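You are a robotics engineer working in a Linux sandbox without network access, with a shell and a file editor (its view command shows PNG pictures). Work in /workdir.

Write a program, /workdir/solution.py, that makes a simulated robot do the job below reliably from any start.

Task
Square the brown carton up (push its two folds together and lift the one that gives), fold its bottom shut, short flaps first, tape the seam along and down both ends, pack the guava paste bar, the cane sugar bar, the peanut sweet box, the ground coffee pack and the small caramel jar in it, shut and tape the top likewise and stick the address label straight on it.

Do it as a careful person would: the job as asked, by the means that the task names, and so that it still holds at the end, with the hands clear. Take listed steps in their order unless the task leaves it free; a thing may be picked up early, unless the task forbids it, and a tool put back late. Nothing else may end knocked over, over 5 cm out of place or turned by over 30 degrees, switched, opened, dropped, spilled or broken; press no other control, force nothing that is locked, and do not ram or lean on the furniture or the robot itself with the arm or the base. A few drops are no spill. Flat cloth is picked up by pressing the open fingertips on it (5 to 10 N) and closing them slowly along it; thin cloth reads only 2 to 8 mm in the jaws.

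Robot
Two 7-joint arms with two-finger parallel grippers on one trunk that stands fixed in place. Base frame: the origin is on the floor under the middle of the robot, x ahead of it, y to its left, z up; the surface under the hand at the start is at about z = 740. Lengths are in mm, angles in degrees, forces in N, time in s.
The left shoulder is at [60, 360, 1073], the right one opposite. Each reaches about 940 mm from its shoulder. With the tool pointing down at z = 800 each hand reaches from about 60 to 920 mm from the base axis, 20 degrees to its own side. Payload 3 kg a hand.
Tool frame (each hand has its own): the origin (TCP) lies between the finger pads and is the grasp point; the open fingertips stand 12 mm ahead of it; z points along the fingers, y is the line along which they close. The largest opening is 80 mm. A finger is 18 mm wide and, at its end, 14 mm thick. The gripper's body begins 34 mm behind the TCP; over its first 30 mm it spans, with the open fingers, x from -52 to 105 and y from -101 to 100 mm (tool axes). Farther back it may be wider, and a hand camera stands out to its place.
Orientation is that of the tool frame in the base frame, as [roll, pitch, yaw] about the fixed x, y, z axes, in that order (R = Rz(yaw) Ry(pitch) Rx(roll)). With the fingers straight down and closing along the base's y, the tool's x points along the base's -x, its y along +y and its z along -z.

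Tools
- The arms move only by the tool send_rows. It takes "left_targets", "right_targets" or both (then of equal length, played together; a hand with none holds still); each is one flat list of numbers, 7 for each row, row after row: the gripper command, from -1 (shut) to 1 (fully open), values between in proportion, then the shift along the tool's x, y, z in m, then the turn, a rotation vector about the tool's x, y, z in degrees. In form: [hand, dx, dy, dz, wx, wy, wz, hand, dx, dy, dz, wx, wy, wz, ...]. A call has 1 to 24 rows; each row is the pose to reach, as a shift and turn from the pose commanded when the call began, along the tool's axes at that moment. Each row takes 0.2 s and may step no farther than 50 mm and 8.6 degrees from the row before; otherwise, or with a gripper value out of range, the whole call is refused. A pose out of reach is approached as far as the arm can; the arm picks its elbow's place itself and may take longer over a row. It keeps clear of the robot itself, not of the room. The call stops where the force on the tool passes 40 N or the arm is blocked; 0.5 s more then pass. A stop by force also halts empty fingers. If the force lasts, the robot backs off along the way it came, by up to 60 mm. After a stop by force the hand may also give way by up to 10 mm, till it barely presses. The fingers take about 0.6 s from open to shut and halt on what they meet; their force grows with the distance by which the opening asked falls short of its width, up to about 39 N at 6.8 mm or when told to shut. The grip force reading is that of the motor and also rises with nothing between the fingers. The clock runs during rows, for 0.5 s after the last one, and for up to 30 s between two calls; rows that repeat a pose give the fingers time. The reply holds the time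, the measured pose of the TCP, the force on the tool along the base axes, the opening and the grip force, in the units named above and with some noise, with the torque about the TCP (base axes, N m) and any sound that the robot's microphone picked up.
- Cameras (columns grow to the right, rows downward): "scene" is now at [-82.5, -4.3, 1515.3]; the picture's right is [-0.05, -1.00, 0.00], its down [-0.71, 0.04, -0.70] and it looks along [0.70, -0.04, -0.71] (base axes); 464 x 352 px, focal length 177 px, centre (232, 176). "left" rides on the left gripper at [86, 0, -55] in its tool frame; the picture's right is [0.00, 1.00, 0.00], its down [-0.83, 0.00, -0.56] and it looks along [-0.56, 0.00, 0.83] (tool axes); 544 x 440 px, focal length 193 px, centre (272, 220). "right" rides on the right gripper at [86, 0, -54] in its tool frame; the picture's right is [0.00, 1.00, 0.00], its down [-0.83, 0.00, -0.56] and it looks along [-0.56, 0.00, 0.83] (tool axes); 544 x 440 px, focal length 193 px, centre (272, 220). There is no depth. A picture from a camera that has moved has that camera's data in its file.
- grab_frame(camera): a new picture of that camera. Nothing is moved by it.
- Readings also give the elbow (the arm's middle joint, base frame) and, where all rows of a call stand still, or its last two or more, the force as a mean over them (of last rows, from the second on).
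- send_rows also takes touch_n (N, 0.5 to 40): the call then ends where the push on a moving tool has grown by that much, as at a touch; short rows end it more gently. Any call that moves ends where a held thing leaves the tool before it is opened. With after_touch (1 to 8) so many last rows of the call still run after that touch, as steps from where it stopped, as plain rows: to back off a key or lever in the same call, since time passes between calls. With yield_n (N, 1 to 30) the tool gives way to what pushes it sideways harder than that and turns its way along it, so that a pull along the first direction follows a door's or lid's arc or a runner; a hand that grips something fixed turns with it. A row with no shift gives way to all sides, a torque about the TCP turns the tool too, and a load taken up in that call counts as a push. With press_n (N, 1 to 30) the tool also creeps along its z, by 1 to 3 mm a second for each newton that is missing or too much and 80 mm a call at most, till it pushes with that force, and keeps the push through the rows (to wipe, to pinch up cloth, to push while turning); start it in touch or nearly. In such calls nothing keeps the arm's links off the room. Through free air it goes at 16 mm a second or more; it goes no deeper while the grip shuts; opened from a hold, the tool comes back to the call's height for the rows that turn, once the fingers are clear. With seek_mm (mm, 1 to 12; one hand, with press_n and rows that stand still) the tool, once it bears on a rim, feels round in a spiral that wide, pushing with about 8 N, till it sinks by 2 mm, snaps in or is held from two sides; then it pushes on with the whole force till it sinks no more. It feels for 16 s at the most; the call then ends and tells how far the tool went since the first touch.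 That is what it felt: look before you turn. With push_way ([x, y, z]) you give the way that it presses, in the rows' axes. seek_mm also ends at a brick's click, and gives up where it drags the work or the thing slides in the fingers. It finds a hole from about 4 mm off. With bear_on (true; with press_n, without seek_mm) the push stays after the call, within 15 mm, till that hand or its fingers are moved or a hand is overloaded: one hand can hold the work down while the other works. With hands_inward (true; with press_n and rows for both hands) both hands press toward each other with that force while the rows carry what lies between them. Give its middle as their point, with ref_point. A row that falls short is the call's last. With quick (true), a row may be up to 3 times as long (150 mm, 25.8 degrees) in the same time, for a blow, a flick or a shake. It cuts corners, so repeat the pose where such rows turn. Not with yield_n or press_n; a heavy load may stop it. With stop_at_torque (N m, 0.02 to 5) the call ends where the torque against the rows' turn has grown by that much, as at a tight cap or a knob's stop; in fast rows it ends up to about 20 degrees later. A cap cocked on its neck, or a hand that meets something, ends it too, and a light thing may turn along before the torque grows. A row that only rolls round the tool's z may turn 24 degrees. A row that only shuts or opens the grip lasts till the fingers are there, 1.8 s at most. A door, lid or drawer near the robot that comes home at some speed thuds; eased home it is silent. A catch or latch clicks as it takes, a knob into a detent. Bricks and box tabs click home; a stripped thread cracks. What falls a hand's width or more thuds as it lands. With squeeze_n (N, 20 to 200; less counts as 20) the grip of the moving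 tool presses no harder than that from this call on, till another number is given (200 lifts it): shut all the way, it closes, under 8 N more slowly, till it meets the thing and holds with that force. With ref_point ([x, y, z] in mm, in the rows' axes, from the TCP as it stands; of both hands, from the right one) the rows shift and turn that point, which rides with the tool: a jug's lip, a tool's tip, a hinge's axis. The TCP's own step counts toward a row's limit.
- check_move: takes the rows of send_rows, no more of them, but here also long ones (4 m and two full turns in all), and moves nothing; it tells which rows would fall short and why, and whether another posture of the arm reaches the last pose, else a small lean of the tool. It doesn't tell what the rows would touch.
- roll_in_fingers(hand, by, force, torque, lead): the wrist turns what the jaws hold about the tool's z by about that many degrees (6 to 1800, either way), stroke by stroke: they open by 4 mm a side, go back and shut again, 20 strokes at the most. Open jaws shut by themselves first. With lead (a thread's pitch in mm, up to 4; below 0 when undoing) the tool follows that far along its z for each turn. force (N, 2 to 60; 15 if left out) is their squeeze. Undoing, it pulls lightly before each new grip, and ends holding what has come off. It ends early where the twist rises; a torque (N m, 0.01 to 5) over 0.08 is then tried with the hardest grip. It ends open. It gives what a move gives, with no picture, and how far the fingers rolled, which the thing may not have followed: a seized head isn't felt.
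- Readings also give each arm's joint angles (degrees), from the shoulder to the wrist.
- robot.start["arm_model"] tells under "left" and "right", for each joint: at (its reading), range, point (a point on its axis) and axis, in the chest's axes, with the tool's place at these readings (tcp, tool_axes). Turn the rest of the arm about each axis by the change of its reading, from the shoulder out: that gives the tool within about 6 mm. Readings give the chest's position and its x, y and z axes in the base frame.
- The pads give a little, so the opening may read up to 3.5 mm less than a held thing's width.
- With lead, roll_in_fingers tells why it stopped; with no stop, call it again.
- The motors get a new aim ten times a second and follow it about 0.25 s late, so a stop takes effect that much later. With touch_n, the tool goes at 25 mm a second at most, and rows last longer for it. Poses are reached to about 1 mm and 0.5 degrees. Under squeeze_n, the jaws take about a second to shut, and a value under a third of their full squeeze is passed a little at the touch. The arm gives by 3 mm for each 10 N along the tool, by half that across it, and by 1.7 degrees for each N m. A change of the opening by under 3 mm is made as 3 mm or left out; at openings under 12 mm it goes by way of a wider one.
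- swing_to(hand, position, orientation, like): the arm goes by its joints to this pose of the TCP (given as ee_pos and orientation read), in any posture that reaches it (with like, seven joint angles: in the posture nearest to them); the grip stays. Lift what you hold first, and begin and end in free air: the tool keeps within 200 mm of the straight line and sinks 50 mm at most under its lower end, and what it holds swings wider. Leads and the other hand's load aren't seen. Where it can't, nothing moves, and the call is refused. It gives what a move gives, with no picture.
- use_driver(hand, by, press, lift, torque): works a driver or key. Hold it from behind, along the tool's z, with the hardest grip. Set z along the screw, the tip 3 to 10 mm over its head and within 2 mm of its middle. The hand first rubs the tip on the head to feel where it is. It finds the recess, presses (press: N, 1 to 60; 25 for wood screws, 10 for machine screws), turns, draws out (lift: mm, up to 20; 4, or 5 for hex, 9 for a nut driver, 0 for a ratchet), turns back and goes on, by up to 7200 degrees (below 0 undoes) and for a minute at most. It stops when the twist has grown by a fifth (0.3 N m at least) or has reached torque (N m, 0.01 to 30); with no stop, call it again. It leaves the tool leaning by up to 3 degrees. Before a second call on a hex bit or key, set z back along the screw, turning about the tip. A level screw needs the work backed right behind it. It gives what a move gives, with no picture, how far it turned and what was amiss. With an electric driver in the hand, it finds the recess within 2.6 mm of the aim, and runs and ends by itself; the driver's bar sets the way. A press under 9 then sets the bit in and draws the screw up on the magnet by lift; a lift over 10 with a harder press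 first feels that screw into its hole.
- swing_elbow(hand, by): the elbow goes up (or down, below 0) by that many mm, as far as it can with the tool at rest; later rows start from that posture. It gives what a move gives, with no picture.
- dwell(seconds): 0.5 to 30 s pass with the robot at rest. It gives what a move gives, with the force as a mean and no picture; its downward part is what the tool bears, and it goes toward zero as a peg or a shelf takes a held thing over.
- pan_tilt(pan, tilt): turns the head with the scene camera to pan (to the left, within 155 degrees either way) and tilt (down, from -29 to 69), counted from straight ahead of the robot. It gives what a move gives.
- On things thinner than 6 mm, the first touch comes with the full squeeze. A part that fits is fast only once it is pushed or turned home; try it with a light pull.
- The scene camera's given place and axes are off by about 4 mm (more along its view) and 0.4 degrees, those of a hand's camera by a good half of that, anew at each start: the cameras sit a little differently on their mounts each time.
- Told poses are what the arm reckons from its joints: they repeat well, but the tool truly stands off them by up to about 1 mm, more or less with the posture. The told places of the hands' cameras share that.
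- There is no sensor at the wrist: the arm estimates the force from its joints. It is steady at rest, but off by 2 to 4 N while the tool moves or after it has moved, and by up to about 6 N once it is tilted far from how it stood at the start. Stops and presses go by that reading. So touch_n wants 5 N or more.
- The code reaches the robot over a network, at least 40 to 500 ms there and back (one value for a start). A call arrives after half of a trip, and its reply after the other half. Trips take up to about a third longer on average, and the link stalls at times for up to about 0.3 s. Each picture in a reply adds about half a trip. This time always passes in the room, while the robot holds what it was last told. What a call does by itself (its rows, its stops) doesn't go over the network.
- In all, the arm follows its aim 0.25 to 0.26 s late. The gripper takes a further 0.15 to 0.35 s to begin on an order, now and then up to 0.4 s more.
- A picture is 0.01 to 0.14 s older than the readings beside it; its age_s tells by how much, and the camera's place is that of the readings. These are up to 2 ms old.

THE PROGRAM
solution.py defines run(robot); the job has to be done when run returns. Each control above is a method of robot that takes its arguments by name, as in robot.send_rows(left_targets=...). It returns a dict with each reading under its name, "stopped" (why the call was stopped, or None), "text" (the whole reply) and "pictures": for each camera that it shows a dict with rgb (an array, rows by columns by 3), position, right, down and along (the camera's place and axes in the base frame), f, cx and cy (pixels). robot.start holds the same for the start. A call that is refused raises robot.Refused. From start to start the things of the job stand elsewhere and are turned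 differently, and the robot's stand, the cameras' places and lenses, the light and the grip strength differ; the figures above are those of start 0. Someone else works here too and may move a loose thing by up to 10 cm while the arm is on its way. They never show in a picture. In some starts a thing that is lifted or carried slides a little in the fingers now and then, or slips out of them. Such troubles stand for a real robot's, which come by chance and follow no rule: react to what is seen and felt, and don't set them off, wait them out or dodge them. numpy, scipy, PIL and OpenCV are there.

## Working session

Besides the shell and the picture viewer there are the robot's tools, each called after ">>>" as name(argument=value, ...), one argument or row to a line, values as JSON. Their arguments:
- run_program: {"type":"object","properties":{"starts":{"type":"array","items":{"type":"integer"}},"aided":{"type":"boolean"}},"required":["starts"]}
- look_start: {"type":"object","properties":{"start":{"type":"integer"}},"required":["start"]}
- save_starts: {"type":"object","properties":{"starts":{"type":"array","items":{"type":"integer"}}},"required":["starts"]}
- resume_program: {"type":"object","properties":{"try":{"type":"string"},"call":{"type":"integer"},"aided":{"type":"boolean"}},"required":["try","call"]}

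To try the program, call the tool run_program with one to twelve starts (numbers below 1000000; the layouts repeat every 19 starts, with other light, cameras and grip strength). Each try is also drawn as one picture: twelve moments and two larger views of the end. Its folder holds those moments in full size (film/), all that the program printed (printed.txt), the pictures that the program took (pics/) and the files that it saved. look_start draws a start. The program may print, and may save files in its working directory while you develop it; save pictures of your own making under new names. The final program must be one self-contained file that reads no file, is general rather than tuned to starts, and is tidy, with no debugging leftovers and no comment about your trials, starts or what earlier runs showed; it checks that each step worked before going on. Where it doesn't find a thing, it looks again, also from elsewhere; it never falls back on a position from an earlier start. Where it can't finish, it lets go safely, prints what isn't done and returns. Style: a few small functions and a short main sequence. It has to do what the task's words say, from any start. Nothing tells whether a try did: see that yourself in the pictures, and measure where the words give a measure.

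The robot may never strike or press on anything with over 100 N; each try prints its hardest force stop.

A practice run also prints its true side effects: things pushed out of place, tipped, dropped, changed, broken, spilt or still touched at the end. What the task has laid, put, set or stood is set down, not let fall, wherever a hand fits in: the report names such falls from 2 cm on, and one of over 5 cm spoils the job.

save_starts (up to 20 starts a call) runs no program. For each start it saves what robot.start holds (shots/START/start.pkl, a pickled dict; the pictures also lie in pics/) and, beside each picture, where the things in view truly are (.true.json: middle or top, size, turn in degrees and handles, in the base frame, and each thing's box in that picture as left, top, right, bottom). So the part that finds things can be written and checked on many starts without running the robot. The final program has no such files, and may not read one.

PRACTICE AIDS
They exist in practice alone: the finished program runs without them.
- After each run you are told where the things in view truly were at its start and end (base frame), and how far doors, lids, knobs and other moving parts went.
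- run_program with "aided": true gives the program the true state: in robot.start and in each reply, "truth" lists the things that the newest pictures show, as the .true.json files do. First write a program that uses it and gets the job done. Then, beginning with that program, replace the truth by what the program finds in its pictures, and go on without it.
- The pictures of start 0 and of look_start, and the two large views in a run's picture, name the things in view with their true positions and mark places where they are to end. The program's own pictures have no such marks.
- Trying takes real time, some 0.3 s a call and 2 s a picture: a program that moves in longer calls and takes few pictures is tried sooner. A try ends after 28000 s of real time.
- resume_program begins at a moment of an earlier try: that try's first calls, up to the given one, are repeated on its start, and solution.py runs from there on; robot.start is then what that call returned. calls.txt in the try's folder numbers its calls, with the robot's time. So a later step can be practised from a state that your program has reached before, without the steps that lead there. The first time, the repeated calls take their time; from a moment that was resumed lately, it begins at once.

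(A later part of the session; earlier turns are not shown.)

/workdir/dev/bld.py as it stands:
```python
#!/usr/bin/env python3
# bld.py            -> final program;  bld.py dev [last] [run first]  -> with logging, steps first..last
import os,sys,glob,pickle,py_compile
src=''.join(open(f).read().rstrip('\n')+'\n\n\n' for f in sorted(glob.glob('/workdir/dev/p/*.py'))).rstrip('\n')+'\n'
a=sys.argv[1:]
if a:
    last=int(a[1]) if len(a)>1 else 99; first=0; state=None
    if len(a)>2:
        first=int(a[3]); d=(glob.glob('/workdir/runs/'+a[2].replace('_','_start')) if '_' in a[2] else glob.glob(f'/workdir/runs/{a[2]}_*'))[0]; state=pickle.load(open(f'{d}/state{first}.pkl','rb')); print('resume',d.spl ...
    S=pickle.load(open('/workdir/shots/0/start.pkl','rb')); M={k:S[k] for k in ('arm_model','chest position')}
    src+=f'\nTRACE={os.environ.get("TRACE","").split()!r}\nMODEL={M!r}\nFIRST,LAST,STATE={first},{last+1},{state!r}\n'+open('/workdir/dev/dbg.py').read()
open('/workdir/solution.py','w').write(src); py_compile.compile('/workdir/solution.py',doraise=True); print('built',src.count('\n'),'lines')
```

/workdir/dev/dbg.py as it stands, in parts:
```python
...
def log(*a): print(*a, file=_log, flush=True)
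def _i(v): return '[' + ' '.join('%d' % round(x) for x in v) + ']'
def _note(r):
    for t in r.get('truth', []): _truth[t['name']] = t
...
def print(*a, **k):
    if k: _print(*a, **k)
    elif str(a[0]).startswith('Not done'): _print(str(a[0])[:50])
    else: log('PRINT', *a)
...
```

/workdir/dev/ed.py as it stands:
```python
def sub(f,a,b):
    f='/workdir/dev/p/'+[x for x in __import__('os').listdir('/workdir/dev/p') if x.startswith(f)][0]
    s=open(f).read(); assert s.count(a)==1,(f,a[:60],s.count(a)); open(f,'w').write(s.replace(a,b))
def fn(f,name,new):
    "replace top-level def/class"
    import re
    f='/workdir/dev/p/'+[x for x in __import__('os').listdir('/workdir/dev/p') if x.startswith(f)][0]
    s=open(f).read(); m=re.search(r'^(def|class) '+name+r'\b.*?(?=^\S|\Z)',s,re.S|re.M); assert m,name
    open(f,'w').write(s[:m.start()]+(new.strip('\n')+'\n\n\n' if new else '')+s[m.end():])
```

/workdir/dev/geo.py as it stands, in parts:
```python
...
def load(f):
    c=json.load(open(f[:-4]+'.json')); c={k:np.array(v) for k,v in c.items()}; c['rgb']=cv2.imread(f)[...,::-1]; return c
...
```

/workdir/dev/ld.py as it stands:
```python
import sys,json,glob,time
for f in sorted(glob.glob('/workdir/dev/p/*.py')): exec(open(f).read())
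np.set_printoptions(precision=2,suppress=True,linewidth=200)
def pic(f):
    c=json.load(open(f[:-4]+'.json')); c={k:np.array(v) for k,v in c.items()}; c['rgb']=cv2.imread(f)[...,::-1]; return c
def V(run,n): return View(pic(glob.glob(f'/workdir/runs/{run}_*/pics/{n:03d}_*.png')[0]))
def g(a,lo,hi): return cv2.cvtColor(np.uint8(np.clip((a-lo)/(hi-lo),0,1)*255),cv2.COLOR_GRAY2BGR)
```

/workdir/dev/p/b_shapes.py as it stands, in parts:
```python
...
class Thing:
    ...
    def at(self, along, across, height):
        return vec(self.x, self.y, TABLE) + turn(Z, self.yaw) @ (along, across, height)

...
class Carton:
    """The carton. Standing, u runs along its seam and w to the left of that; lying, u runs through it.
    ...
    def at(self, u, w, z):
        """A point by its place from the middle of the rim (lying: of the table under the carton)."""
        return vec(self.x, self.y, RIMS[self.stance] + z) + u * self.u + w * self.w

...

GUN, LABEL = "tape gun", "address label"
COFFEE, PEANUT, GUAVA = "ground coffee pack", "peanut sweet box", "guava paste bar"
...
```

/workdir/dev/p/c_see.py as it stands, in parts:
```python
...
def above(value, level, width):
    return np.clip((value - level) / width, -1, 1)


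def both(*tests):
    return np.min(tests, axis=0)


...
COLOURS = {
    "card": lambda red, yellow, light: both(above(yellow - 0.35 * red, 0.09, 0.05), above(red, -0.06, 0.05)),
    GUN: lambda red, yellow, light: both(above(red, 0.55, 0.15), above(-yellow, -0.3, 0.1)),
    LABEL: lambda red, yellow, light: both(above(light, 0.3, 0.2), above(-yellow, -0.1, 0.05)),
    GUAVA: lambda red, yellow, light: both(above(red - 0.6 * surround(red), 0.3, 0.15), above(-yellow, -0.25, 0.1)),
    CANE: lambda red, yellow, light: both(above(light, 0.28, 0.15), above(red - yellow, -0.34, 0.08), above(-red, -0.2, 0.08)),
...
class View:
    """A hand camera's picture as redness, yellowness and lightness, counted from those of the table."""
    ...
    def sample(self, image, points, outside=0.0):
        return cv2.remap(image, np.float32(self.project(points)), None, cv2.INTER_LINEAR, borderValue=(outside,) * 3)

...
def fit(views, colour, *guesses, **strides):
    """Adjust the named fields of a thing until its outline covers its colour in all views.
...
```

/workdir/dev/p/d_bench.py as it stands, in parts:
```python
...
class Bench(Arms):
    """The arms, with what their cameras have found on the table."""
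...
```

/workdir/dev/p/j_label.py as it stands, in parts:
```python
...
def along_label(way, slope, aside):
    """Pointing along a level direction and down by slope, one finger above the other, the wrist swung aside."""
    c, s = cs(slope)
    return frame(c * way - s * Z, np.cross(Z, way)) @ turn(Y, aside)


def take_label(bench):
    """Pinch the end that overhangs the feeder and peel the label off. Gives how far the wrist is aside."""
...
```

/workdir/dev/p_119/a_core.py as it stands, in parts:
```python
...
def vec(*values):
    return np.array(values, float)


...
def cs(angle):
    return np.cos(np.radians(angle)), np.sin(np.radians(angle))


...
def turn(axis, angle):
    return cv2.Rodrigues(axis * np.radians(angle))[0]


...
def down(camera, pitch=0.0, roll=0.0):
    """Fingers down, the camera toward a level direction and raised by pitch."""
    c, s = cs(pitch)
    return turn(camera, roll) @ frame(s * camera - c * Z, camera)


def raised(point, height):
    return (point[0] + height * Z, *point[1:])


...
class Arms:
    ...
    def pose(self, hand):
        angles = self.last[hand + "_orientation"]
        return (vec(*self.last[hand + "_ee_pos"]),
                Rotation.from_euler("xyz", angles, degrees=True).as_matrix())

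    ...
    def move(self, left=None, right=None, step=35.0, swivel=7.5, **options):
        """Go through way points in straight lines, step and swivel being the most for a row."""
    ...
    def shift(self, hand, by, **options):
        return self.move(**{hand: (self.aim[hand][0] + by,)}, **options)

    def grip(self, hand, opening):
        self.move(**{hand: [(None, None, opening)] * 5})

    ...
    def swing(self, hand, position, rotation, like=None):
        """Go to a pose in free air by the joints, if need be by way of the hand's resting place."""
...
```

```bash
cd /workdir/dev; nproc; cat > t30.py <<'E'
from ld import *
import pickle,random
from multiprocessing import Pool
cv2.setNumThreads(1)
T={'old':COLOURS['card'],
 'a':lambda red, yellow, light: both(above(yellow - 0.22 * red, 0.08, 0.03), above(red, -0.06, 0.05)),
 'b':lambda red, yellow, light: both(above(yellow - 0.22 * red + 0.04*light, 0.085, 0.03), above(red, -0.06, 0.05))}
def job(f):
    ps,g0,out,tr=pickle.load(open(f,'rb'))
    if out['stance']=='lying' or 'brown carton inside' not in tr or 'brown carton back wall' not in tr: return None
    vs=[View(p) for p in ps]; r=[]
    w=tr['brown carton back wall']; t=tr['brown carton inside']
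    for k,fn in T.items():
        COLOURS['card']=fn
        c,s=fit(vs,'card',Carton(**g0),x=12,y=12,yaw=6,corner=8,near=16,far=16,left=16,right=16)
        e=min(np.linalg.norm((c.at(0,0,0)+sg*c.across)[:2]-w['centre'][:2]) for sg in (1,-1))
        r.append((s,e,(c.yaw-t['yaw']+90)%180-90,c.x,c.y,c.near,c.far,c.left,c.right))
    return f,np.array(r)
if __name__=='__main__':
    random.seed(2); fs=sorted(glob.glob('/workdir/runs/1[12][178]_*/fit*.pkl')); fs=random.sample(fs,150)
    with Pool(4) as p: R=[r for r in p.map(job,fs) if r]
    A=np.array([r for _,r in R]); print(len(A))
    for i,k in enumerate(T): print(k,'share',np.percentile(A[:,i,0],[0,5,20,50]),'err',np.percentile(A[:,i,1],[50,80,95]),'yaw',np.percentile(abs(A[:,i,2]),[50,80,95]))
    for f,r in R:
        if abs(r[0,3:]-r[1,3:]).max()>12 or r[1,0]<.93: print(f[14:],r[0],r[1])
E
time python3 t30.py
```

```text
2
129
old share [0.88 0.9  0.97 0.98] err [2.56 4.36 5.69] yaw [0.34 0.82 1.51]
a share [0.89 0.91 0.98 0.99] err [2.28 3.86 5.62] yaw [0.43 0.84 1.51]
b share [0.89 0.91 0.97 0.98] err [2.42 3.53 5.35] yaw [0.43 0.76 1.3 ]
121_start116/fit730.pkl [  0.89   3.04  -0.2  618.5  -18.62  94.    90.    87.    86.5 ] [  0.9    1.85  -0.39 617.75 -17.12  94.    84.5   81.    80.  ]
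121_start116/fit261.pkl [  0.98   0.78  -0.32 615.5  -16.75  90.    90.   105.5  106.  ] [  0.98   0.36  -0.51 614.75 -16.38  90.    90.    50.    84.5 ]
121_start116/fit790.pkl [  0.9    2.4   -0.57 618.88 -17.88  94.    90.    86.5   85.5 ] [  0.91   1.17   0.55 618.88 -17.88  94.    90.    82.    82.  ]
121_start118/fit117.pkl [  0.98   3.26  -0.91 624.88  43.93  91.    95.    35.5   51.5 ] [  0.98   2.57  -0.16 624.5   43.56  87.    81.5   35.    52.  ]
118_start113/fit678.pkl [  0.97   2.95  -1.57 625.25  -4.38 106.   106.    61.5   44.5 ] [  0.98   3.23  -1.76 625.25  -4.38  91.    89.    61.5   47.  ]
118_start113/fit606.pkl [  0.98   4.92  -1.76 627.5   -4.75 106.   106.    88.5   40.5 ] [  0.98   1.53  -1.76 625.25  -4.75 106.    87.    70.    42.5 ]
121_start116/fit794.pkl [  0.89   2.02  -0.01 618.5  -18.62  94.    85.5   86.5   81.5 ] [  0.9    1.42  -0.01 618.5  -18.62  94.    90.    78.5   80.5 ]
121_start117/fit098.pkl [  0.91   5.16  -0.82 621.5  -17.12   0.5    6.5  -57.   -46.5 ] [  0.98   5.67   0.68 623.   -14.88   2.     0.5    0.   -47.5 ]
121_start114/fit155.pkl [  0.93   4.46  -0.82 622.25 -18.62  -1.5   10.   -18.   -52.  ] [  0.98   5.1   -0.07 620.75 -18.62   0.     5.5  -61.5  -50.  ]
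121_start118/fit222.pkl [  0.98   3.69  -0.53 627.88  46.56  90.    83.    82.   101.  ] [  0.99   3.69  -0.53 627.88  46.56  90.    81.    82.    84.5 ]
121_start117/fit195.pkl [  0.93   3.06  -0.76 621.5  -19.38   0.    11.   -17.5  -51.  ] [  0.98   6.04   2.61 623.75 -15.62   1.5    5.     1.5  -52.5 ]
121_start117/fit164.pkl [  0.93   3.57  -0.82 621.5  -18.25  -0.5    9.5  -19.   -49.5 ] [  0.98   6.55   1.43 623.38 -13.75   2.5    1.     4.   -52.  ]
118_start109/fit519.pkl [  0.96   1.66  -0.32 626.75 -25.75  79.    98.    38.    53.5 ] [  0.97   2.05  -0.51 626.75 -24.25  77.    82.5   38.    51.5 ]
121_start117/fit883.pkl [  0.88   1.01  -1.51 658.25 -54.25  91.   105.   105.5   71.5 ] [  0.89   1.74  -0.95 658.25 -55.    88.   105.   105.5   70.5 ]
121_start116/fit762.pkl [  0.89   1.86  -0.2  618.5  -17.88  94.    90.    81.5   82.  ] [  0.9    2.04  -0.57 618.12 -19.    94.    90.    79.5   81.5 ]
121_start117/fit191.pkl [  0.9    4.39   0.18 621.5  -17.12   0.5    7.5  -62.5  -51.  ] [  0.98   4.83   0.93 621.88 -15.62   1.5    1.5    2.5  -52.  ]
118_start110/fit213.pkl [  0.97   3.77   0.45 612.88  81.23  76.    85.   102.5  103.  ] [  0.98   4.87   0.26 612.88  81.23  80.    80.    86.5   89.  ]
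121_start116/fit774.pkl [  0.9    2.28   0.18 618.5  -18.25  94.    90.    83.5   83.5 ] [  0.91   2.28   0.55 617.75 -17.88  94.    90.    82.    82.5 ]
121_start117/fit176.pkl [  0.92   3.04  -0.2  621.5  -18.62  -0.5    9.5  -18.   -51.  ] [  0.98   3.57   0.18 621.5  -17.12   3.     6.   -63.   -51.5 ]
121_start116/fit742.pkl [  0.9    2.56  -0.2  618.5  -17.88  94.    90.   103.    86.  ] [  0.91   2.92   0.55 618.5  -17.88  94.    90.   103.    81.5 ]
121_start117/fit083.pkl [  0.92   3.93  -0.45 621.5  -17.88   1.     8.   -20.   -46.  ] [  0.98   3.24  -0.82 621.5  -16.38   4.     2.   -58.   -48.  ]
121_start117/fit863.pkl [  0.89   0.38  -1.51 656.75 -53.5   90.   105.   105.5   74.5 ] [  0.89   1.25  -1.7  656.75 -54.25  90.   105.   105.5   75.5 ]
real	1m31.816s
user	2m56.842s
sys	0m1.019s
```

```bash
cd /workdir/dev; python3 - <<'E'
from ed import sub
sub('c_','both(above(yellow - 0.35 * red, 0.09, 0.05), above(red, -0.06, 0.05))','both(above(yellow - 0.22 * red, 0.08, 0.03), above(red, -0.06, 0.05))')
sub('d_','if share > 0.92:','if share > 0.88:')
E
cd ../runs; for s in 116 117 118; do echo == $s; awk '/^STEP 20/,/^STEP 21/' 121_start$s/log.txt | cut -c1-130 | tail -24;  awk '/^STEP 21/,0' 121_start$s/log.txt | grep -E "^FIT.*addr" | cut -c1-150; done
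```

```text
== 116
STEP 20 lay the label on it n=543 t=1155
  544 t1157 park>swing l[620 329 1100] F[-1 -2 0] w80.1 q[15 1 -12 113 0 66 3]
  545 t1161 lookouts>swing r[620 -331 1100] F[1 -1 -3] w39.8 q[7 1 -4 113 0 66 3]
FIT 546 address  1.00 695 -581 0 | err 0.0 4.0 0.4 tilt 0
  547 t1164 approach>swing r[561 -650 988] F[3 0 -1] w39.8 q[-34 12 -10 123 72 63 -15]
  548 t1166 approach>approach r[561 -649 898] F[2 -1 -1] w29.9
FIT 549 address  1.00 699 -585 1 | err 4.0 0.0 1.1 tilt 0
FELT room addres 125
  550 t1168 place_label>take_label r[612 -586 826] F[0 -1 -1] w29.9
  551 t1169 place_label>take_label r[650 -586 825] F[-1 -1 -1] w30.1
  552 t1172 take_label>grip r[651 -587 835] F[-1 1 16] w0.9
  553 t1173 place_label>take_label r[650 -586 852] F[2 -1 -2] w0.4
  554 t1177 place_label>take_label r[613 -587 965] F[0 0 -2] w0.4
  555 t1178 place_label>lay_label r[614 -587 1065] F[0 -2 -2] w0.4
  556 t1181 lay_label>swing r[640 -300 1080] F[2 -4 -1] w0.4 q[-7 6 14 110 -2 64 -83]
  557 t1184 lay_label>swing r[593 -51 1042] F[2 -2 -2] w0.4 q[-21 6 51 127 -78 23 -141]
  558 t1187 place_label>lay_label r[593 -51 952] F[1 0 -2] w0.4
  559 t1191 place_label>lay_label r[558 -19 878] F[1 0 1] w0.4
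  560 t1193 lay_label>grip r[558 -19 878] F[1 -1 1] w16.5
  561 t1197 place_label>lay_label r[522 16 891] F[2 0 -1] w16.5
  562 t1200 place_label>lay_label r[500 37 991] F[2 -1 -2] w16.5
STEP 21 press the label on n=562 t=1200
FIT 602 address  0.00 779 -24 -16 | err 189.5 -51.1 73.4 tilt 160
FIT 657 address  0.00 779 -24 -21 | err 189.5 -49.3 68.9 tilt 159
FIT 712 address  1.00 686 -32 47 | err 2.5 4.0 -2.0 tilt 179
== 117
STEP 20 lay the label on it n=570 t=1207
  571 t1210 park>swing l[621 329 1099] F[0 2 -1] w80.1 q[18 1 -14 113 0 66 3]
  572 t1213 lookouts>swing r[620 -331 1100] F[-1 2 0] w40.0 q[8 1 -5 113 0 66 3]
FIT 573 address  1.00 694 -537 0 | err -1.2 -2.0 0.0 tilt 0
  574 t1217 approach>swing r[561 -609 986] F[0 3 -3] w40.0 q[-33 10 -7 128 73 62 -16]
  575 t1218 approach>approach r[562 -609 896] F[-2 3 -2] w29.9
FIT 576 address  1.00 694 -534 -1 | err -1.5 1.0 -0.8 tilt 0
FELT room addres 120
  577 t1220 place_label>take_label r[608 -532 826] F[1 1 -4] w29.9
  578 t1222 place_label>take_label r[644 -533 826] F[0 2 -3] w29.9
  579 t1224 take_label>grip r[643 -533 830] F[-7 5 7] w5.1
  580 t1226 place_label>take_label r[644 -533 852] F[1 3 -6] w0.3
  581 t1230 place_label>take_label r[607 -532 965] F[0 3 -4] w0.3
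  582 t1231 place_label>lay_label r[607 -533 1065] F[0 3 -4] w0.3
  583 t1235 lay_label>swing r[640 -300 1080] F[0 1 0] w0.3 q[-8 6 14 110 -1 64 -83]
  584 t1238 lay_label>swing r[601 -58 1042] F[0 1 -3] w0.3 q[-23 8 52 127 -82 23 -137]
  585 t1241 place_label>lay_label r[602 -58 952] F[0 0 -1] w0.3
  586 t1245 place_label>lay_label r[569 -25 878] F[2 0 0] w0.3
  587 t1247 lay_label>grip r[568 -24 878] F[1 1 -2] w16.3
  588 t1251 place_label>lay_label r[533 12 892] F[1 1 -4] w16.3
  589 t1254 place_label>lay_label r[513 33 992] F[-1 2 -3] w16.3
STEP 21 press the label on n=589 t=1254
FIT 629 address  0.60 717 1 -2 | err 134.8 26.7 56.7 tilt 89
FIT 684 address  0.04 786 52 -38 | err 263.1 46.4 -47.9 tilt 160
FIT 739 address  1.00 612 -75 -32 | err 0.3 -1.4 0.2 tilt 180
FIT 794 address  0.93 689 25 25 | err 117.3 45.6 -57.3 tilt 96
FIT 849 address  0.99 706 -67 51 | err 13.6 -5.4 -8.9 tilt 165
== 118
STEP 20 lay the label on it n=486 t=1060
  487 t1062 park>swing l[620 331 1100] F[0 0 1] w79.9 q[12 1 -10 113 0 66 3]
  488 t1066 lookouts>swing r[620 -330 1100] F[0 0 0] w39.8 q[7 1 -4 113 0 66 3]
FIT 489 address  0.99 696 -386 0 | err 1.0 -0.8 0.0 tilt 0
  490 t1069 approach>swing r[572 -472 980] F[1 0 3] w39.8 q[-24 4 -2 137 82 59 -16]
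  491 t1070 approach>approach r[572 -470 889] F[1 -1 1] w29.9
FIT 492 address  1.00 692 -387 0 | err -2.5 -1.8 0.0 tilt 0
FELT room addres 127
  493 t1073 place_label>take_label r[606 -387 825] F[1 -2 1] w29.9
  494 t1074 place_label>take_label r[644 -387 826] F[0 1 1] w29.9
  495 t1077 take_label>grip r[642 -388 832] F[-9 -1 16] w4.1
  496 t1078 place_label>take_label r[644 -386 854] F[2 0 1] w0.3
  497 t1082 place_label>take_label r[607 -386 967] F[1 -1 -1] w0.3
  498 t1083 place_label>lay_label r[607 -386 1066] F[1 0 -1] w0.3
  499 t1087 lay_label>swing r[640 -300 1081] F[0 2 0] w0.3 q[-11 6 18 110 -2 65 -82]
  500 t1091 lay_label>swing r[607 13 1042] F[3 -1 1] w0.3 q[-3 14 37 119 -95 21 -126]
  501 t1093 place_label>lay_label r[608 13 952] F[4 -2 2] w0.3
  502 t1097 place_label>lay_label r[572 46 878] F[3 -1 3] w0.3
  503 t1100 lay_label>grip r[572 46 879] F[2 0 3] w16.3
  504 t1103 place_label>lay_label r[536 80 892] F[3 -2 2] w16.3
  505 t1106 place_label>lay_label r[515 100 992] F[3 2 -1] w16.3
STEP 21 press the label on n=505 t=1106
FIT 545 address  0.99 606 17 -44 | err 0.8 -0.9 -0.6 tilt 0
```

```bash
cd /workdir/runs; python3 - <<'E'
import cv2,numpy as np,glob
fs=['121_start116/pics/602_right.png','121_start117/pics/629_right.png','121_start116/pics/549_right.png','121_start117/pics/576_right.png','121_start118/pics/492_right.png','121_start118/pics/545_right.png']
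ims=[cv2.imread(f) for f in fs]; ims=[cv2.resize(i,(544,440)) for i in ims]
cv2.imwrite('/tmp/a.png',np.vstack([np.hstack(ims[:3]),np.hstack(ims[3:])]))
E
for r in 105_start26 118_start108 118_start111 118_start112; do grep -E "take_label>grip" $r/log.txt; grep "FIT.*addr" $r/log.txt | tail -2; done
```

```text
  413 t945 take_label>grip r[654 -346 829] F[-9 3 9] w4.2
FIT 410 address  1.00 701 -367 -25 | err -3.8 2.8 0.2 tilt 0
FIT 463 address  1.00 606 20 -44 | err -3.5 -4.4 -1.0 tilt 0
  387 t895 take_label>grip r[651 -434 835] F[-2 0 20] w1.1
FIT 384 address  1.00 698 -433 -0 | err 3.2 2.2 -0.4 tilt 0
FIT 437 address  0.99 594 -25 -45 | err -1.0 3.1 -0.5 tilt 0
  400 t835 take_label>grip r[668 -525 838] F[-8 0 24] w0.8
FIT 397 address  1.00 716 -531 -9 | err 1.5 0.0 0.9 tilt 0
FIT 450 address  0.99 604 -53 -47 | err 1.3 0.6 -1.0 tilt 0
  586 t1273 take_label>grip r[644 -485 835] F[-9 3 19] w2.1
FIT 583 address  1.00 694 -485 -0 | err -0.8 0.2 -0.2 tilt 0
FIT 636 address  1.00 607 -55 -45 | err 1.3 -0.7 0.5 tilt 0[ WARN:0@0.013] global loadsave.cpp:275 findDecoder imread_('121_start116/pics/602_right.png'): can't open/read file: check file path/integrity
[ WARN:0@0.013] global loadsave.cpp:275 findDecoder imread_('121_start117/pics/629_right.png'): can't open/read file: check file path/integrity
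[ WARN:0@0.013] global loadsave.cpp:275 findDecoder imread_('121_start116/pics/549_right.png'): can't open/read file: check file path/integrity
[ WARN:0@0.013] global loadsave.cpp:275 findDecoder imread_('121_start117/pics/576_right.png'): can't open/read file: check file path/integrity
[ WARN:0@0.013] global loadsave.cpp:275 findDecoder imread_('121_start118/pics/492_right.png'): can't open/read file: check file path/integrity
Traceback (most recent call last):
  File "<stdin>", line 3, in <module>
cv2.error: OpenCV(4.12.0) /io/opencv/modules/imgproc/src/resize.cpp:4208: error: (-215:Assertion failed) !ssize.empty() in function 'resize'
```

View /tmp/a.png

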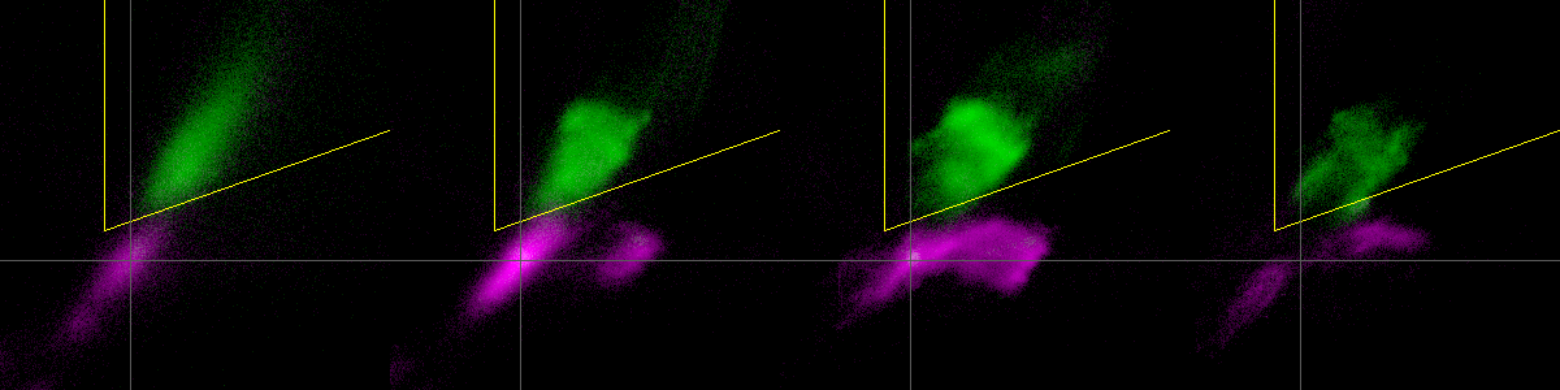

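```bash
cd /workdir/runs; ls 121_start116/pics/*.png | sed 's/.*\///' | tr '\n' ' ' | tail -c 900; echo; sed -n '548,552p;600,606p' 121_start116/calls.txt | cut -c1-120
```

```text
t.png 440_left.png 454_left.png 455_right.png 458_left.png 461_left.png 467_scene.png 468_left.png 469_right.png 480_left.png 481_right.png 484_left.png 485_right.png 487_left.png 490_left.png 510_left.png 511_right.png 524_left.png 525_right.png 543_left.png 544_right.png 546_right.png 550_right.png 594_left.png 595_right.png 596_left.png 597_right.png 599_left.png 601_right.png 604_right.png 607_right.png 661_right.png 662_scene.png 663_left.png 664_right.png 675_left.png 676_right.png 717_right.png 718_scene.png 719_left.png 720_right.png 731_left.png 732_right.png 773_right.png 774_scene.png 775_left.png 776_right.png 787_left.png 788_right.png 791_left.png 792_right.png 803_left.png 804_right.png 807_left.png 808_right.png 820_left.png 821_right.png 824_left.png 825_right.png 836_left.png 837_right.png 840_left.png 841_right.png 852_left.png 853_right.png 856_left.png 857_right.png 
548 1165.7 s grab_frame
549 1167.5 s send_rows
550 1169.2 s send_rows
551 1171.5 s send_rows
552 1173.2 s send_rows
600 1259.6 s swing_to
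601 1259.8 s grab_frame
602 1260.3 s grab_frame
603 1260.5 s grab_frame
604 1260.8 s grab_frame
605 1262.5 s send_rows
606 1264.4 s send_rows
```

```bash
cd /workdir/dev; cat > gp.py <<'E'
#!/usr/bin/env python3
"gp.py NNN_start:call ... -> /tmp/a.png montage of the pictures taken at these call numbers"
import sys,glob,cv2,numpy as np
def find(a):
    r,n=a.split(':'); r=r.replace('_','_start'); calls=[l.split() for l in open(f'/workdir/runs/{r}/calls.txt') if l[0].isdigit()]
    k=[int(c[0]) for c in calls if c[-1]=='grab_frame']; fs=sorted(glob.glob(f'/workdir/runs/{r}/pics/*.png'),key=lambda f:int(f.split('/')[-1].split('_')[0]))
    fs=fs[len(fs)-len(k):] if len(fs)>=len(k) else [None]*(len(k)-len(fs))+fs
    return fs[k.index(int(n))]
if __name__=='__main__':
    ims=[cv2.resize(cv2.imread(find(a)),(544,440))[:340] for a in sys.argv[1:]]
    while len(ims)%3 and len(ims)>3: ims.append(ims[0]*0)
    cv2.imwrite('/tmp/a.png',np.vstack([np.hstack(ims[i:i+3]) for i in range(0,len(ims),3)]))
E
chmod +x gp.py; ./gp.py 121_116:601 121_117:628 121_118:544 121_116:548 121_117:575 121_118:491
```

```text
(no output)
```

View /tmp/a.png

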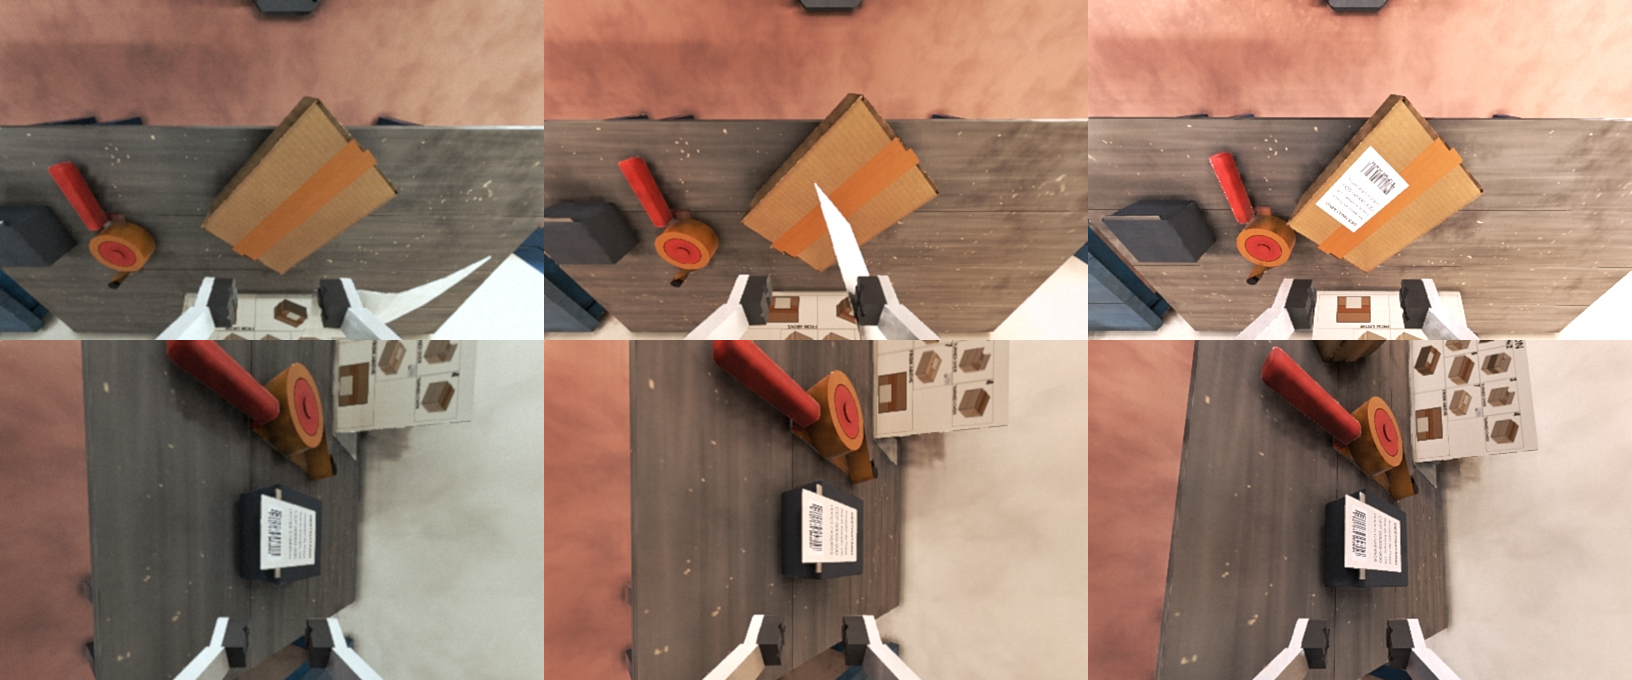

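```bash
cd /workdir/dev; cat xp.py; cat > x_lab.py <<'E'
shots = []
def snap(bench, tag):
    _truth.pop('address label', None); r = bench.robot.grab_frame(camera='right'); _note(r)
    im = np.ascontiguousarray(r['pictures']['right']['rgb'][..., ::-1][100:340, 130:420]); cv2.putText(im, tag, (5, 20), 0, .6, (0, 255, 0), 2); shots.append(im)
    t = _truth.get('address label'); c = bench.carton; loc = lambda p: _i(turn(Z, -c.yaw) @ (vec(*p) - c.at(0, 0, 0)))
    log('LAB', tag, 'tcp', loc(bench.pose('right')[0]), t and (loc(t['centre']), t['yaw'], t['tilt']), 'd %.0f' % np.linalg.norm(vec(*t['centre']) - bench.pose('right')[0]) if t else '')
    s = shots + [shots[0] * 0] * (-len(shots) % 5); cv2.imwrite('lab.png', np.vstack([np.hstack(s[i:i + 5]) for i in range(0, len(s), 5)]))
def experiment(bench):
    aside = take_label(bench); snap(bench, 'taken')
    carton = bench.carton
    R, end = along_label(carton.u, 55, aside), carton.at(57, -42, 1)
    def held(slope, length):
        c, s = cs(slope)
        return end + length * (s * Z - c * carton.u), R
    bench.shift("right", 100 * Z)
    bench.swing("right", vec(640, -300, 1080), down(-Y))
    bench.swing("right", *raised(held(64, 120), 90), [-5, 17, 38, 120, -100, 22, -120])
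    bench.move(right=held(64, 120), step=10); snap(bench, '64/120')
    for a in [(63, 110), (45, 110), (30, 108), (19, 106)]:
        bench.move(right=held(*a), step=6); snap(bench, str(a))
    bench.grip("right", 16); snap(bench, 'open')
    p = bench.aim["right"][0]
    bench.move(right=(p - 20 * carton.u + 3 * Z,), step=4); snap(bench, 'b20')
    bench.move(right=(p - 50 * carton.u + 13 * Z,), step=4); snap(bench, 'b50')
    bench.shift("right", 100 * Z - 30 * carton.u, step=10); snap(bench, 'up')
E
./xp.py 121_117 20 x_lab.py
```

```text
#!/usr/bin/env python3
# xp.py NNN_start step file.py : dev build whose only step is experiment(bench) from file.py, with that step's saved state
import subprocess,sys
subprocess.run(['./bld.py','dev',sys.argv[2],sys.argv[1],sys.argv[2]],check=True)
open('/workdir/solution.py','a').write('\n'+open(sys.argv[3]).read()+'\ndef run(robot):\n    experiment(Bench(robot))\n')
resume 121_start117 call 570
built 1651 lines
```

>>> resume_program(
  try="121_start117",
  call=570,
  aided=true,
)

```text
start 117: the program ran to its end; ended at 1267 s after 33 calls; force stops 0; side effects: none; picture: runs/122_start117/film.png
truly, at the start (base frame, mm): guava paste bar middle [640.0, 247.0, 756.0], turned 70.0 degrees; brown carton inside top [665.0, 25.0, 828.0], turned -90.0 degrees; cane sugar bar middle [889.0, 184.0, 754.0], turned 103.0 degrees; peanut sweet box middle [727.0, 263.0, 757.0], turned 109.0 degrees; ground coffee pack middle [784.0, 404.0, 759.0], turned -85.0 degrees; small caramel jar middle [615.0, 386.0, 770.0], turned -27.0 degrees; address label middle [695.0, -535.0, 815.0], turned -90.0 degrees; brown carton back bottom flap middle [616.0, -145.0, 752.0], turned to 0.0 degrees (shut 90.0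, open 0.0); brown carton back wall middle [710.0, -145.0, 752.0], turned to 178.0 degrees (shut 90.0, open 0.0); brown carton back top flap middle [804.0, -145.0, 752.0], turned to 0.0 degrees (shut 90.0, open 0.0); brown carton front bottom flap middle [616.0, 25.0, 742.0], turned to 0.0 degrees (shut 90.0, open 0.0); red tape gun middle [724.0, -366.0, 769.0], turned 2.0 degrees; brown carton left bottom flap middle [620.0, 60.0, 749.0], turned to 0.0 degrees (shut 90.0, open 0.0); brown carton left wall middle [710.0, 60.0, 749.0], turned to 2.0 degrees (shut 90.0, open 0.0); brown carton front top flap middle [804.0, 25.0, 742.0], turned to 0.0 degrees (shut 90.0, open 0.0); brown carton left top flap middle [800.0, 60.0, 749.0], turned to 0.0 degrees (shut 90.0, open 0.0)
truly, at the end (base frame, mm): brown carton middle [567.0, -92.0, 792.0], turned 134.0 degrees; guava paste bar middle [670.0, -96.0, 763.0], turned -135.0 degrees; brown carton inside top [629.0, -31.0, 748.0], turned 134.0 degrees; cane sugar bar middle [565.0, 12.0, 761.0], turned 47.0 degrees; peanut sweet box middle [651.0, -11.0, 760.0], turned -136.0 degrees; ground coffee pack middle [652.0, -11.0, 796.0], turned 44.0 degrees; small caramel jar middle [596.0, -64.0, 773.0], turned -162.0 degrees; address label middle [598.0, -57.0, 845.0], turned -136.0 degrees; brown carton right top flap middle [573.0, 28.0, 839.0], turned to 89.9 degrees (shut 90.0, open 0.0); brown carton front top flap middle [598.0, -61.0, 843.0], turned to 90.2 degrees (shut 90.0, open 0.0); brown carton right wall middle [542.0, 58.0, 792.0], turned to 87.9 degrees (shut 90.0, open 0.0); brown carton back top flap middle [656.0, 4.0, 843.0], turned to 90.2 degrees (shut 90.0, open 0.0); brown carton left top flap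 middle [681.0, -86.0, 839.0], turned to 89.9 degrees (shut 90.0, open 0.0); brown carton back wall middle [687.0, 34.0, 792.0], turned to 92.1 degrees (shut 90.0, open 0.0); brown carton front bottom flap middle [598.0, -61.0, 742.0], turned to 90.0 degrees (shut 90.0, open 0.0); brown carton back bottom flap middle [656.0, 4.0, 742.0], turned to 90.0 degrees (shut 90.0, open 0.0)
truly, parts that move: brown carton back bottom flap turns from 90 (shut) to 0 (open) degrees: 0 at the start, -91.2 to 90.3 on the way, 90 at the end; brown carton back wall turns from 90 (shut) to 0 (open) degrees: 178 at the start, 45 to 178 on the way, 92.1 at the end; brown carton back top flap turns from 90 (shut) to 0 (open) degrees: 0 at the start, -108.1 to 90.3 on the way, 90.2 at the end; brown carton front bottom flap turns from 90 (shut) to 0 (open) degrees: 0 at the start, -109.7 to 90.3 on the way, 90 at the end; brown carton left bottom flap turns from 90 (shut) to 0 (open) degrees: 0 at the start, 0 to 123.7 on the way, 89.7 at the end; brown carton left wall turns from 90 (shut) to 0 (open) degrees: 2 at the start, 2 to 135 on the way, 87.9 at the end; brown carton front top flap turns from 90 (shut) to 0 (open) degrees: 0 at the start, -89.7 to 90.3 on the way, 90.2 at the end; brown carton left top flap turns from 90 (shut) to 0 (open) degrees: 0 at the start, -99.9 to 126.3 on the way, 89.9 at the end
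```

```bash
cd /workdir/runs/122_start117; grep -E "^LAB|grip|FIT" log.txt
```

```text
FIT 573 address  1.00 694 -538 -1 | err -1.5 -2.5 -1.1 tilt 0
FIT 576 address  1.00 692 -534 -0 | err -2.5 0.8 -0.4 tilt 0
  579 t1230 take_label>grip r[641 -534 830] F[-8 5 7] w4.9
LAB taken tcp [349 -370 123] ('[377 -342 79]', -90.0, 51) d 59
LAB 64/120 tcp [4 -42 109] ('[34 -42 56]', -136.0, 63) d 61
LAB (63, 110) tcp [7 -42 99] ('[42 -43 49]', -136.0, 56) d 61
LAB (45, 110) tcp [-21 -43 78] ('[24 -43 39]', -136.0, 40) d 59
LAB (30, 108) tcp [-37 -43 54] ('[12 -44 27]', -136.0, 24) d 56
LAB (19, 106) tcp [-42 -43 36] ('[8 -44 17]', -136.0, 0) d 54
  596 t1258 experiment>grip r[568 -25 878] F[0 1 -1] w16.3
LAB open tcp [-43 -43 35] ('[5 -44 15]', -136.0, 1) d 52
LAB b20 tcp [-63 -43 38] ('[1 -44 2]', -136.0, 0) d 73
LAB b50 tcp [-93 -43 48] ('[1 -44 2]', -136.0, 0) d 104
LAB up tcp [-123 -43 148] ('[1 -44 2]', -136.0, 0) d 192
```

View /workdir/runs/122_start117/lab.png

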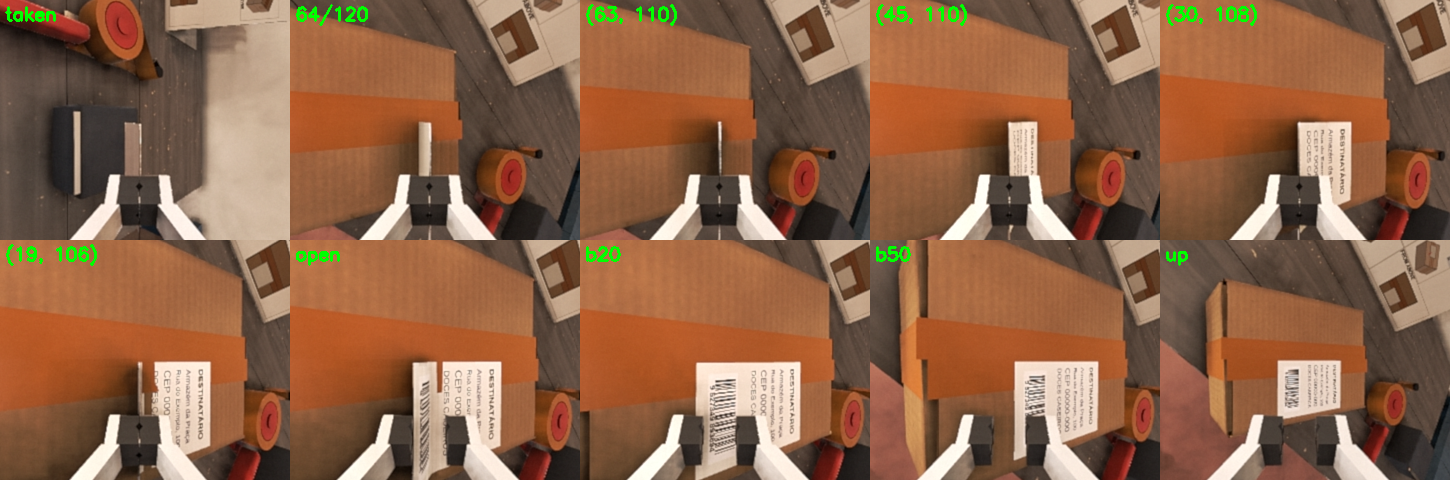

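```bash
cd /workdir/dev; python3 - <<'E'
s=open('x_lab.py').read()
s=s.replace("def experiment(bench):\n","""def deeper(by):
    ap = Bench.approach
    def f(self, hand, name, grasp, like=None):
        p, R, o = ap(self, hand, name, grasp, like); t = _truth['address label']['centre']
        return vec(t[0] - 49 + by, t[1], p[2]), R, o
    Bench.approach = f
def experiment(bench):
    deeper(5)
""")
open('x_lab.py','w').write(s)
E
./xp.py 121_117 20 x_lab.py
```

```text
resume 121_start117 call 570
built 1651 lines
```

>>> resume_program(
  try="121_start117",
  call=570,
  aided=true,
)

```text
start 117: the program ran to its end; ended at 1267 s after 33 calls; force stops 0; side effects: none; picture: runs/123_start117/film.png
truly, at the start (base frame, mm): guava paste bar middle [640.0, 247.0, 756.0], turned 70.0 degrees; brown carton inside top [665.0, 25.0, 828.0], turned -90.0 degrees; cane sugar bar middle [889.0, 184.0, 754.0], turned 103.0 degrees; peanut sweet box middle [727.0, 263.0, 757.0], turned 109.0 degrees; ground coffee pack middle [784.0, 404.0, 759.0], turned -85.0 degrees; small caramel jar middle [615.0, 386.0, 770.0], turned -27.0 degrees; address label middle [695.0, -535.0, 815.0], turned -90.0 degrees; brown carton back bottom flap middle [616.0, -145.0, 752.0], turned to 0.0 degrees (shut 90.0, open 0.0); brown carton back wall middle [710.0, -145.0, 752.0], turned to 178.0 degrees (shut 90.0, open 0.0); brown carton back top flap middle [804.0, -145.0, 752.0], turned to 0.0 degrees (shut 90.0, open 0.0); brown carton front bottom flap middle [616.0, 25.0, 742.0], turned to 0.0 degrees (shut 90.0, open 0.0); red tape gun middle [724.0, -366.0, 769.0], turned 2.0 degrees; brown carton left bottom flap middle [620.0, 60.0, 749.0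], turned to 0.0 degrees (shut 90.0, open 0.0); brown carton left wall middle [710.0, 60.0, 749.0], turned to 2.0 degrees (shut 90.0, open 0.0); brown carton front top flap middle [804.0, 25.0, 742.0], turned to 0.0 degrees (shut 90.0, open 0.0); brown carton left top flap middle [800.0, 60.0, 749.0], turned to 0.0 degrees (shut 90.0, open 0.0)
truly, at the end (base frame, mm): brown carton middle [568.0, -92.0, 792.0], turned 134.0 degrees; address label middle [594.0, -49.0, 845.0], turned -136.0 degrees; brown carton right top flap middle [573.0, 28.0, 839.0], turned to 89.9 degrees (shut 90.0, open 0.0); brown carton front top flap middle [598.0, -62.0, 843.0], turned to 90.2 degrees (shut 90.0, open 0.0); brown carton right wall middle [542.0, 58.0, 792.0], turned to 87.9 degrees (shut 90.0, open 0.0); brown carton back top flap middle [656.0, 3.0, 843.0], turned to 90.2 degrees (shut 90.0, open 0.0); brown carton back wall middle [687.0, 34.0, 792.0], turned to 92.1 degrees (shut 90.0, open 0.0)
truly, parts that move: brown carton back bottom flap turns from 90 (shut) to 0 (open) degrees: 0 at the start, 0 to 0 on the way, 0 at the end; brown carton back wall turns from 90 (shut) to 0 (open) degrees: 178 at the start, 92.1 to 178 on the way, 92.1 at the end; brown carton back top flap turns from 90 (shut) to 0 (open) degrees: 0 at the start, 0 to 90.3 on the way, 90.2 at the end; brown carton front bottom flap turns from 90 (shut) to 0 (open) degrees: 0 at the start, 0 to 0 on the way, 0 at the end; brown carton left bottom flap turns from 90 (shut) to 0 (open) degrees: 0 at the start, 0 to 0 on the way, 0 at the end; brown carton left wall turns from 90 (shut) to 0 (open) degrees: 2 at the start, 2 to 87.9 on the way, 87.9 at the end; brown carton front top flap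 turns from 90 (shut) to 0 (open) degrees: 0 at the start, 0 to 90.2 on the way, 90.2 at the end; brown carton left top flap turns from 90 (shut) to 0 (open) degrees: 0 at the start, 0 to 90 on the way, 90 at the end
```

```bash
cd /workdir/runs/123_start117; grep -E "^LAB|grip|FIT" log.txt
```

```text
FIT 573 address  1.00 694 -537 1 | err -1.0 -2.0 0.8 tilt 0
FIT 576 address  1.00 693 -534 -1 | err -2.2 1.0 -0.8 tilt 0
  579 t1230 take_label>grip r[652 -536 834] F[0 4 12] w0.7
LAB taken tcp [355 -364 123] ('[376 -341 85]', -90.0, 51) d 49
LAB 64/120 tcp [4 -42 108] ('[28 -41 64]', -136.0, 63) d 50
LAB (63, 110) tcp [7 -42 99] ('[31 -40 55]', -136.0, 63) d 50
LAB (45, 110) tcp [-20 -43 78] ('[14 -41 43]', -136.0, 47) d 49
LAB (30, 108) tcp [-36 -43 55] ('[5 -41 31]', -136.0, 31) d 48
LAB (19, 106) tcp [-43 -43 36] ('[2 -40 22]', -136.0, 12) d 47
  596 t1257 experiment>grip r[568 -25 879] F[0 2 -1] w16.3
LAB open tcp [-43 -43 36] ('[-2 -41 19]', -136.0, 15) d 45
LAB b20 tcp [-63 -43 38] ('[-6 -41 12]', -136.0, 10) d 63
LAB b50 tcp [-93 -42 48] ('[-7 -41 2]', -136.0, 0) d 97
LAB up tcp [-123 -42 149] ('[-7 -41 2]', -136.0, 0) d 187
```

View /workdir/runs/123_start117/lab.png

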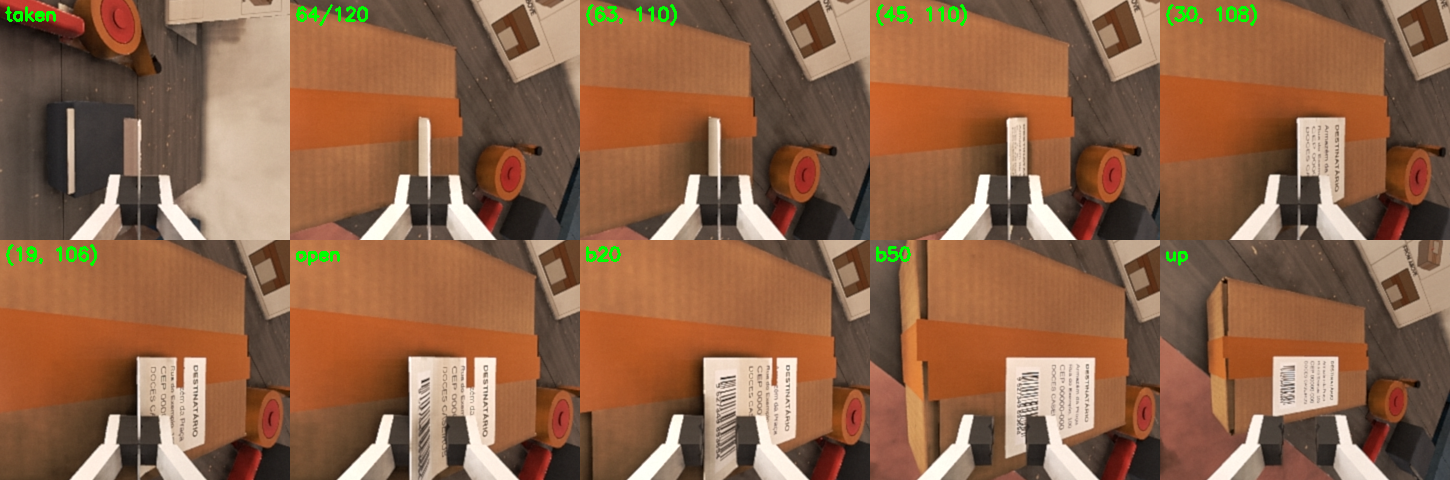

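```bash
cd /workdir/dev; python3 - <<'E'
s=open('x_lab.py').read()
s=s.replace("deeper(5)","deeper(2)").replace("""    for a in [(63, 110), (45, 110), (30, 108), (19, 106)]:
        bench.move(right=held(*a), step=6); snap(bench, str(a))
""","""    bench.move(right=[held(63, 110), held(45, 110), held(30, 108), held(19, 106)], step=6); snap(bench, 'laid')
""").replace("snap(bench, 'taken')","").replace("; snap(bench, '64/120')","")
open('x_lab.py','w').write(s)
E
./xp.py 121_117 20 x_lab.py
```

```text
resume 121_start117 call 570
built 1651 lines
```

>>> resume_program(
  try="121_start117",
  call=570,
  aided=true,
)

```text
start 117: the program ran to its end; ended at 1262 s after 25 calls; force stops 0; side effects: none; picture: runs/124_start117/film.png
truly, at the start (base frame, mm): guava paste bar middle [640.0, 247.0, 756.0], turned 70.0 degrees; brown carton inside top [665.0, 25.0, 828.0], turned -90.0 degrees; cane sugar bar middle [889.0, 184.0, 754.0], turned 103.0 degrees; peanut sweet box middle [727.0, 263.0, 757.0], turned 109.0 degrees; ground coffee pack middle [784.0, 404.0, 759.0], turned -85.0 degrees; small caramel jar middle [615.0, 386.0, 770.0], turned -27.0 degrees; address label middle [695.0, -535.0, 815.0], turned -90.0 degrees; brown carton back bottom flap middle [616.0, -145.0, 752.0], turned to 0.0 degrees (shut 90.0, open 0.0); brown carton back wall middle [710.0, -145.0, 752.0], turned to 178.0 degrees (shut 90.0, open 0.0); brown carton back top flap middle [804.0, -145.0, 752.0], turned to 0.0 degrees (shut 90.0, open 0.0); brown carton front bottom flap middle [616.0, 25.0, 742.0], turned to 0.0 degrees (shut 90.0, open 0.0); red tape gun middle [724.0, -366.0, 769.0], turned 2.0 degrees; brown carton left bottom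 flap middle [620.0, 60.0, 749.0], turned to 0.0 degrees (shut 90.0, open 0.0); brown carton left wall middle [710.0, 60.0, 749.0], turned to 2.0 degrees (shut 90.0, open 0.0); brown carton front top flap middle [804.0, 25.0, 742.0], turned to 0.0 degrees (shut 90.0, open 0.0); brown carton left top flap middle [800.0, 60.0, 749.0], turned to 0.0 degrees (shut 90.0, open 0.0)
truly, at the end (base frame, mm): brown carton middle [568.0, -92.0, 792.0], turned 134.0 degrees; address label middle [597.0, -52.0, 845.0], turned -136.0 degrees; brown carton right top flap middle [573.0, 28.0, 839.0], turned to 89.9 degrees (shut 90.0, open 0.0); brown carton front top flap middle [598.0, -62.0, 843.0], turned to 90.2 degrees (shut 90.0, open 0.0); brown carton right wall middle [542.0, 58.0, 792.0], turned to 87.9 degrees (shut 90.0, open 0.0); brown carton back top flap middle [656.0, 4.0, 843.0], turned to 90.2 degrees (shut 90.0, open 0.0); brown carton back wall middle [687.0, 34.0, 792.0], turned to 92.1 degrees (shut 90.0, open 0.0)
truly, parts that move: brown carton back bottom flap turns from 90 (shut) to 0 (open) degrees: 0 at the start, 0 to 0 on the way, 0 at the end; brown carton back wall turns from 90 (shut) to 0 (open) degrees: 178 at the start, 92.1 to 178 on the way, 92.1 at the end; brown carton back top flap turns from 90 (shut) to 0 (open) degrees: 0 at the start, 0 to 90.3 on the way, 90.2 at the end; brown carton front bottom flap turns from 90 (shut) to 0 (open) degrees: 0 at the start, 0 to 0 on the way, 0 at the end; brown carton left bottom flap turns from 90 (shut) to 0 (open) degrees: 0 at the start, 0 to 0 on the way, 0 at the end; brown carton left wall turns from 90 (shut) to 0 (open) degrees: 2 at the start, 2 to 87.9 on the way, 87.9 at the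 end; brown carton front top flap turns from 90 (shut) to 0 (open) degrees: 0 at the start, 0 to 90.2 on the way, 90.2 at the end; brown carton left top flap turns from 90 (shut) to 0 (open) degrees: 0 at the start, 0 to 90 on the way, 90 at the end
```

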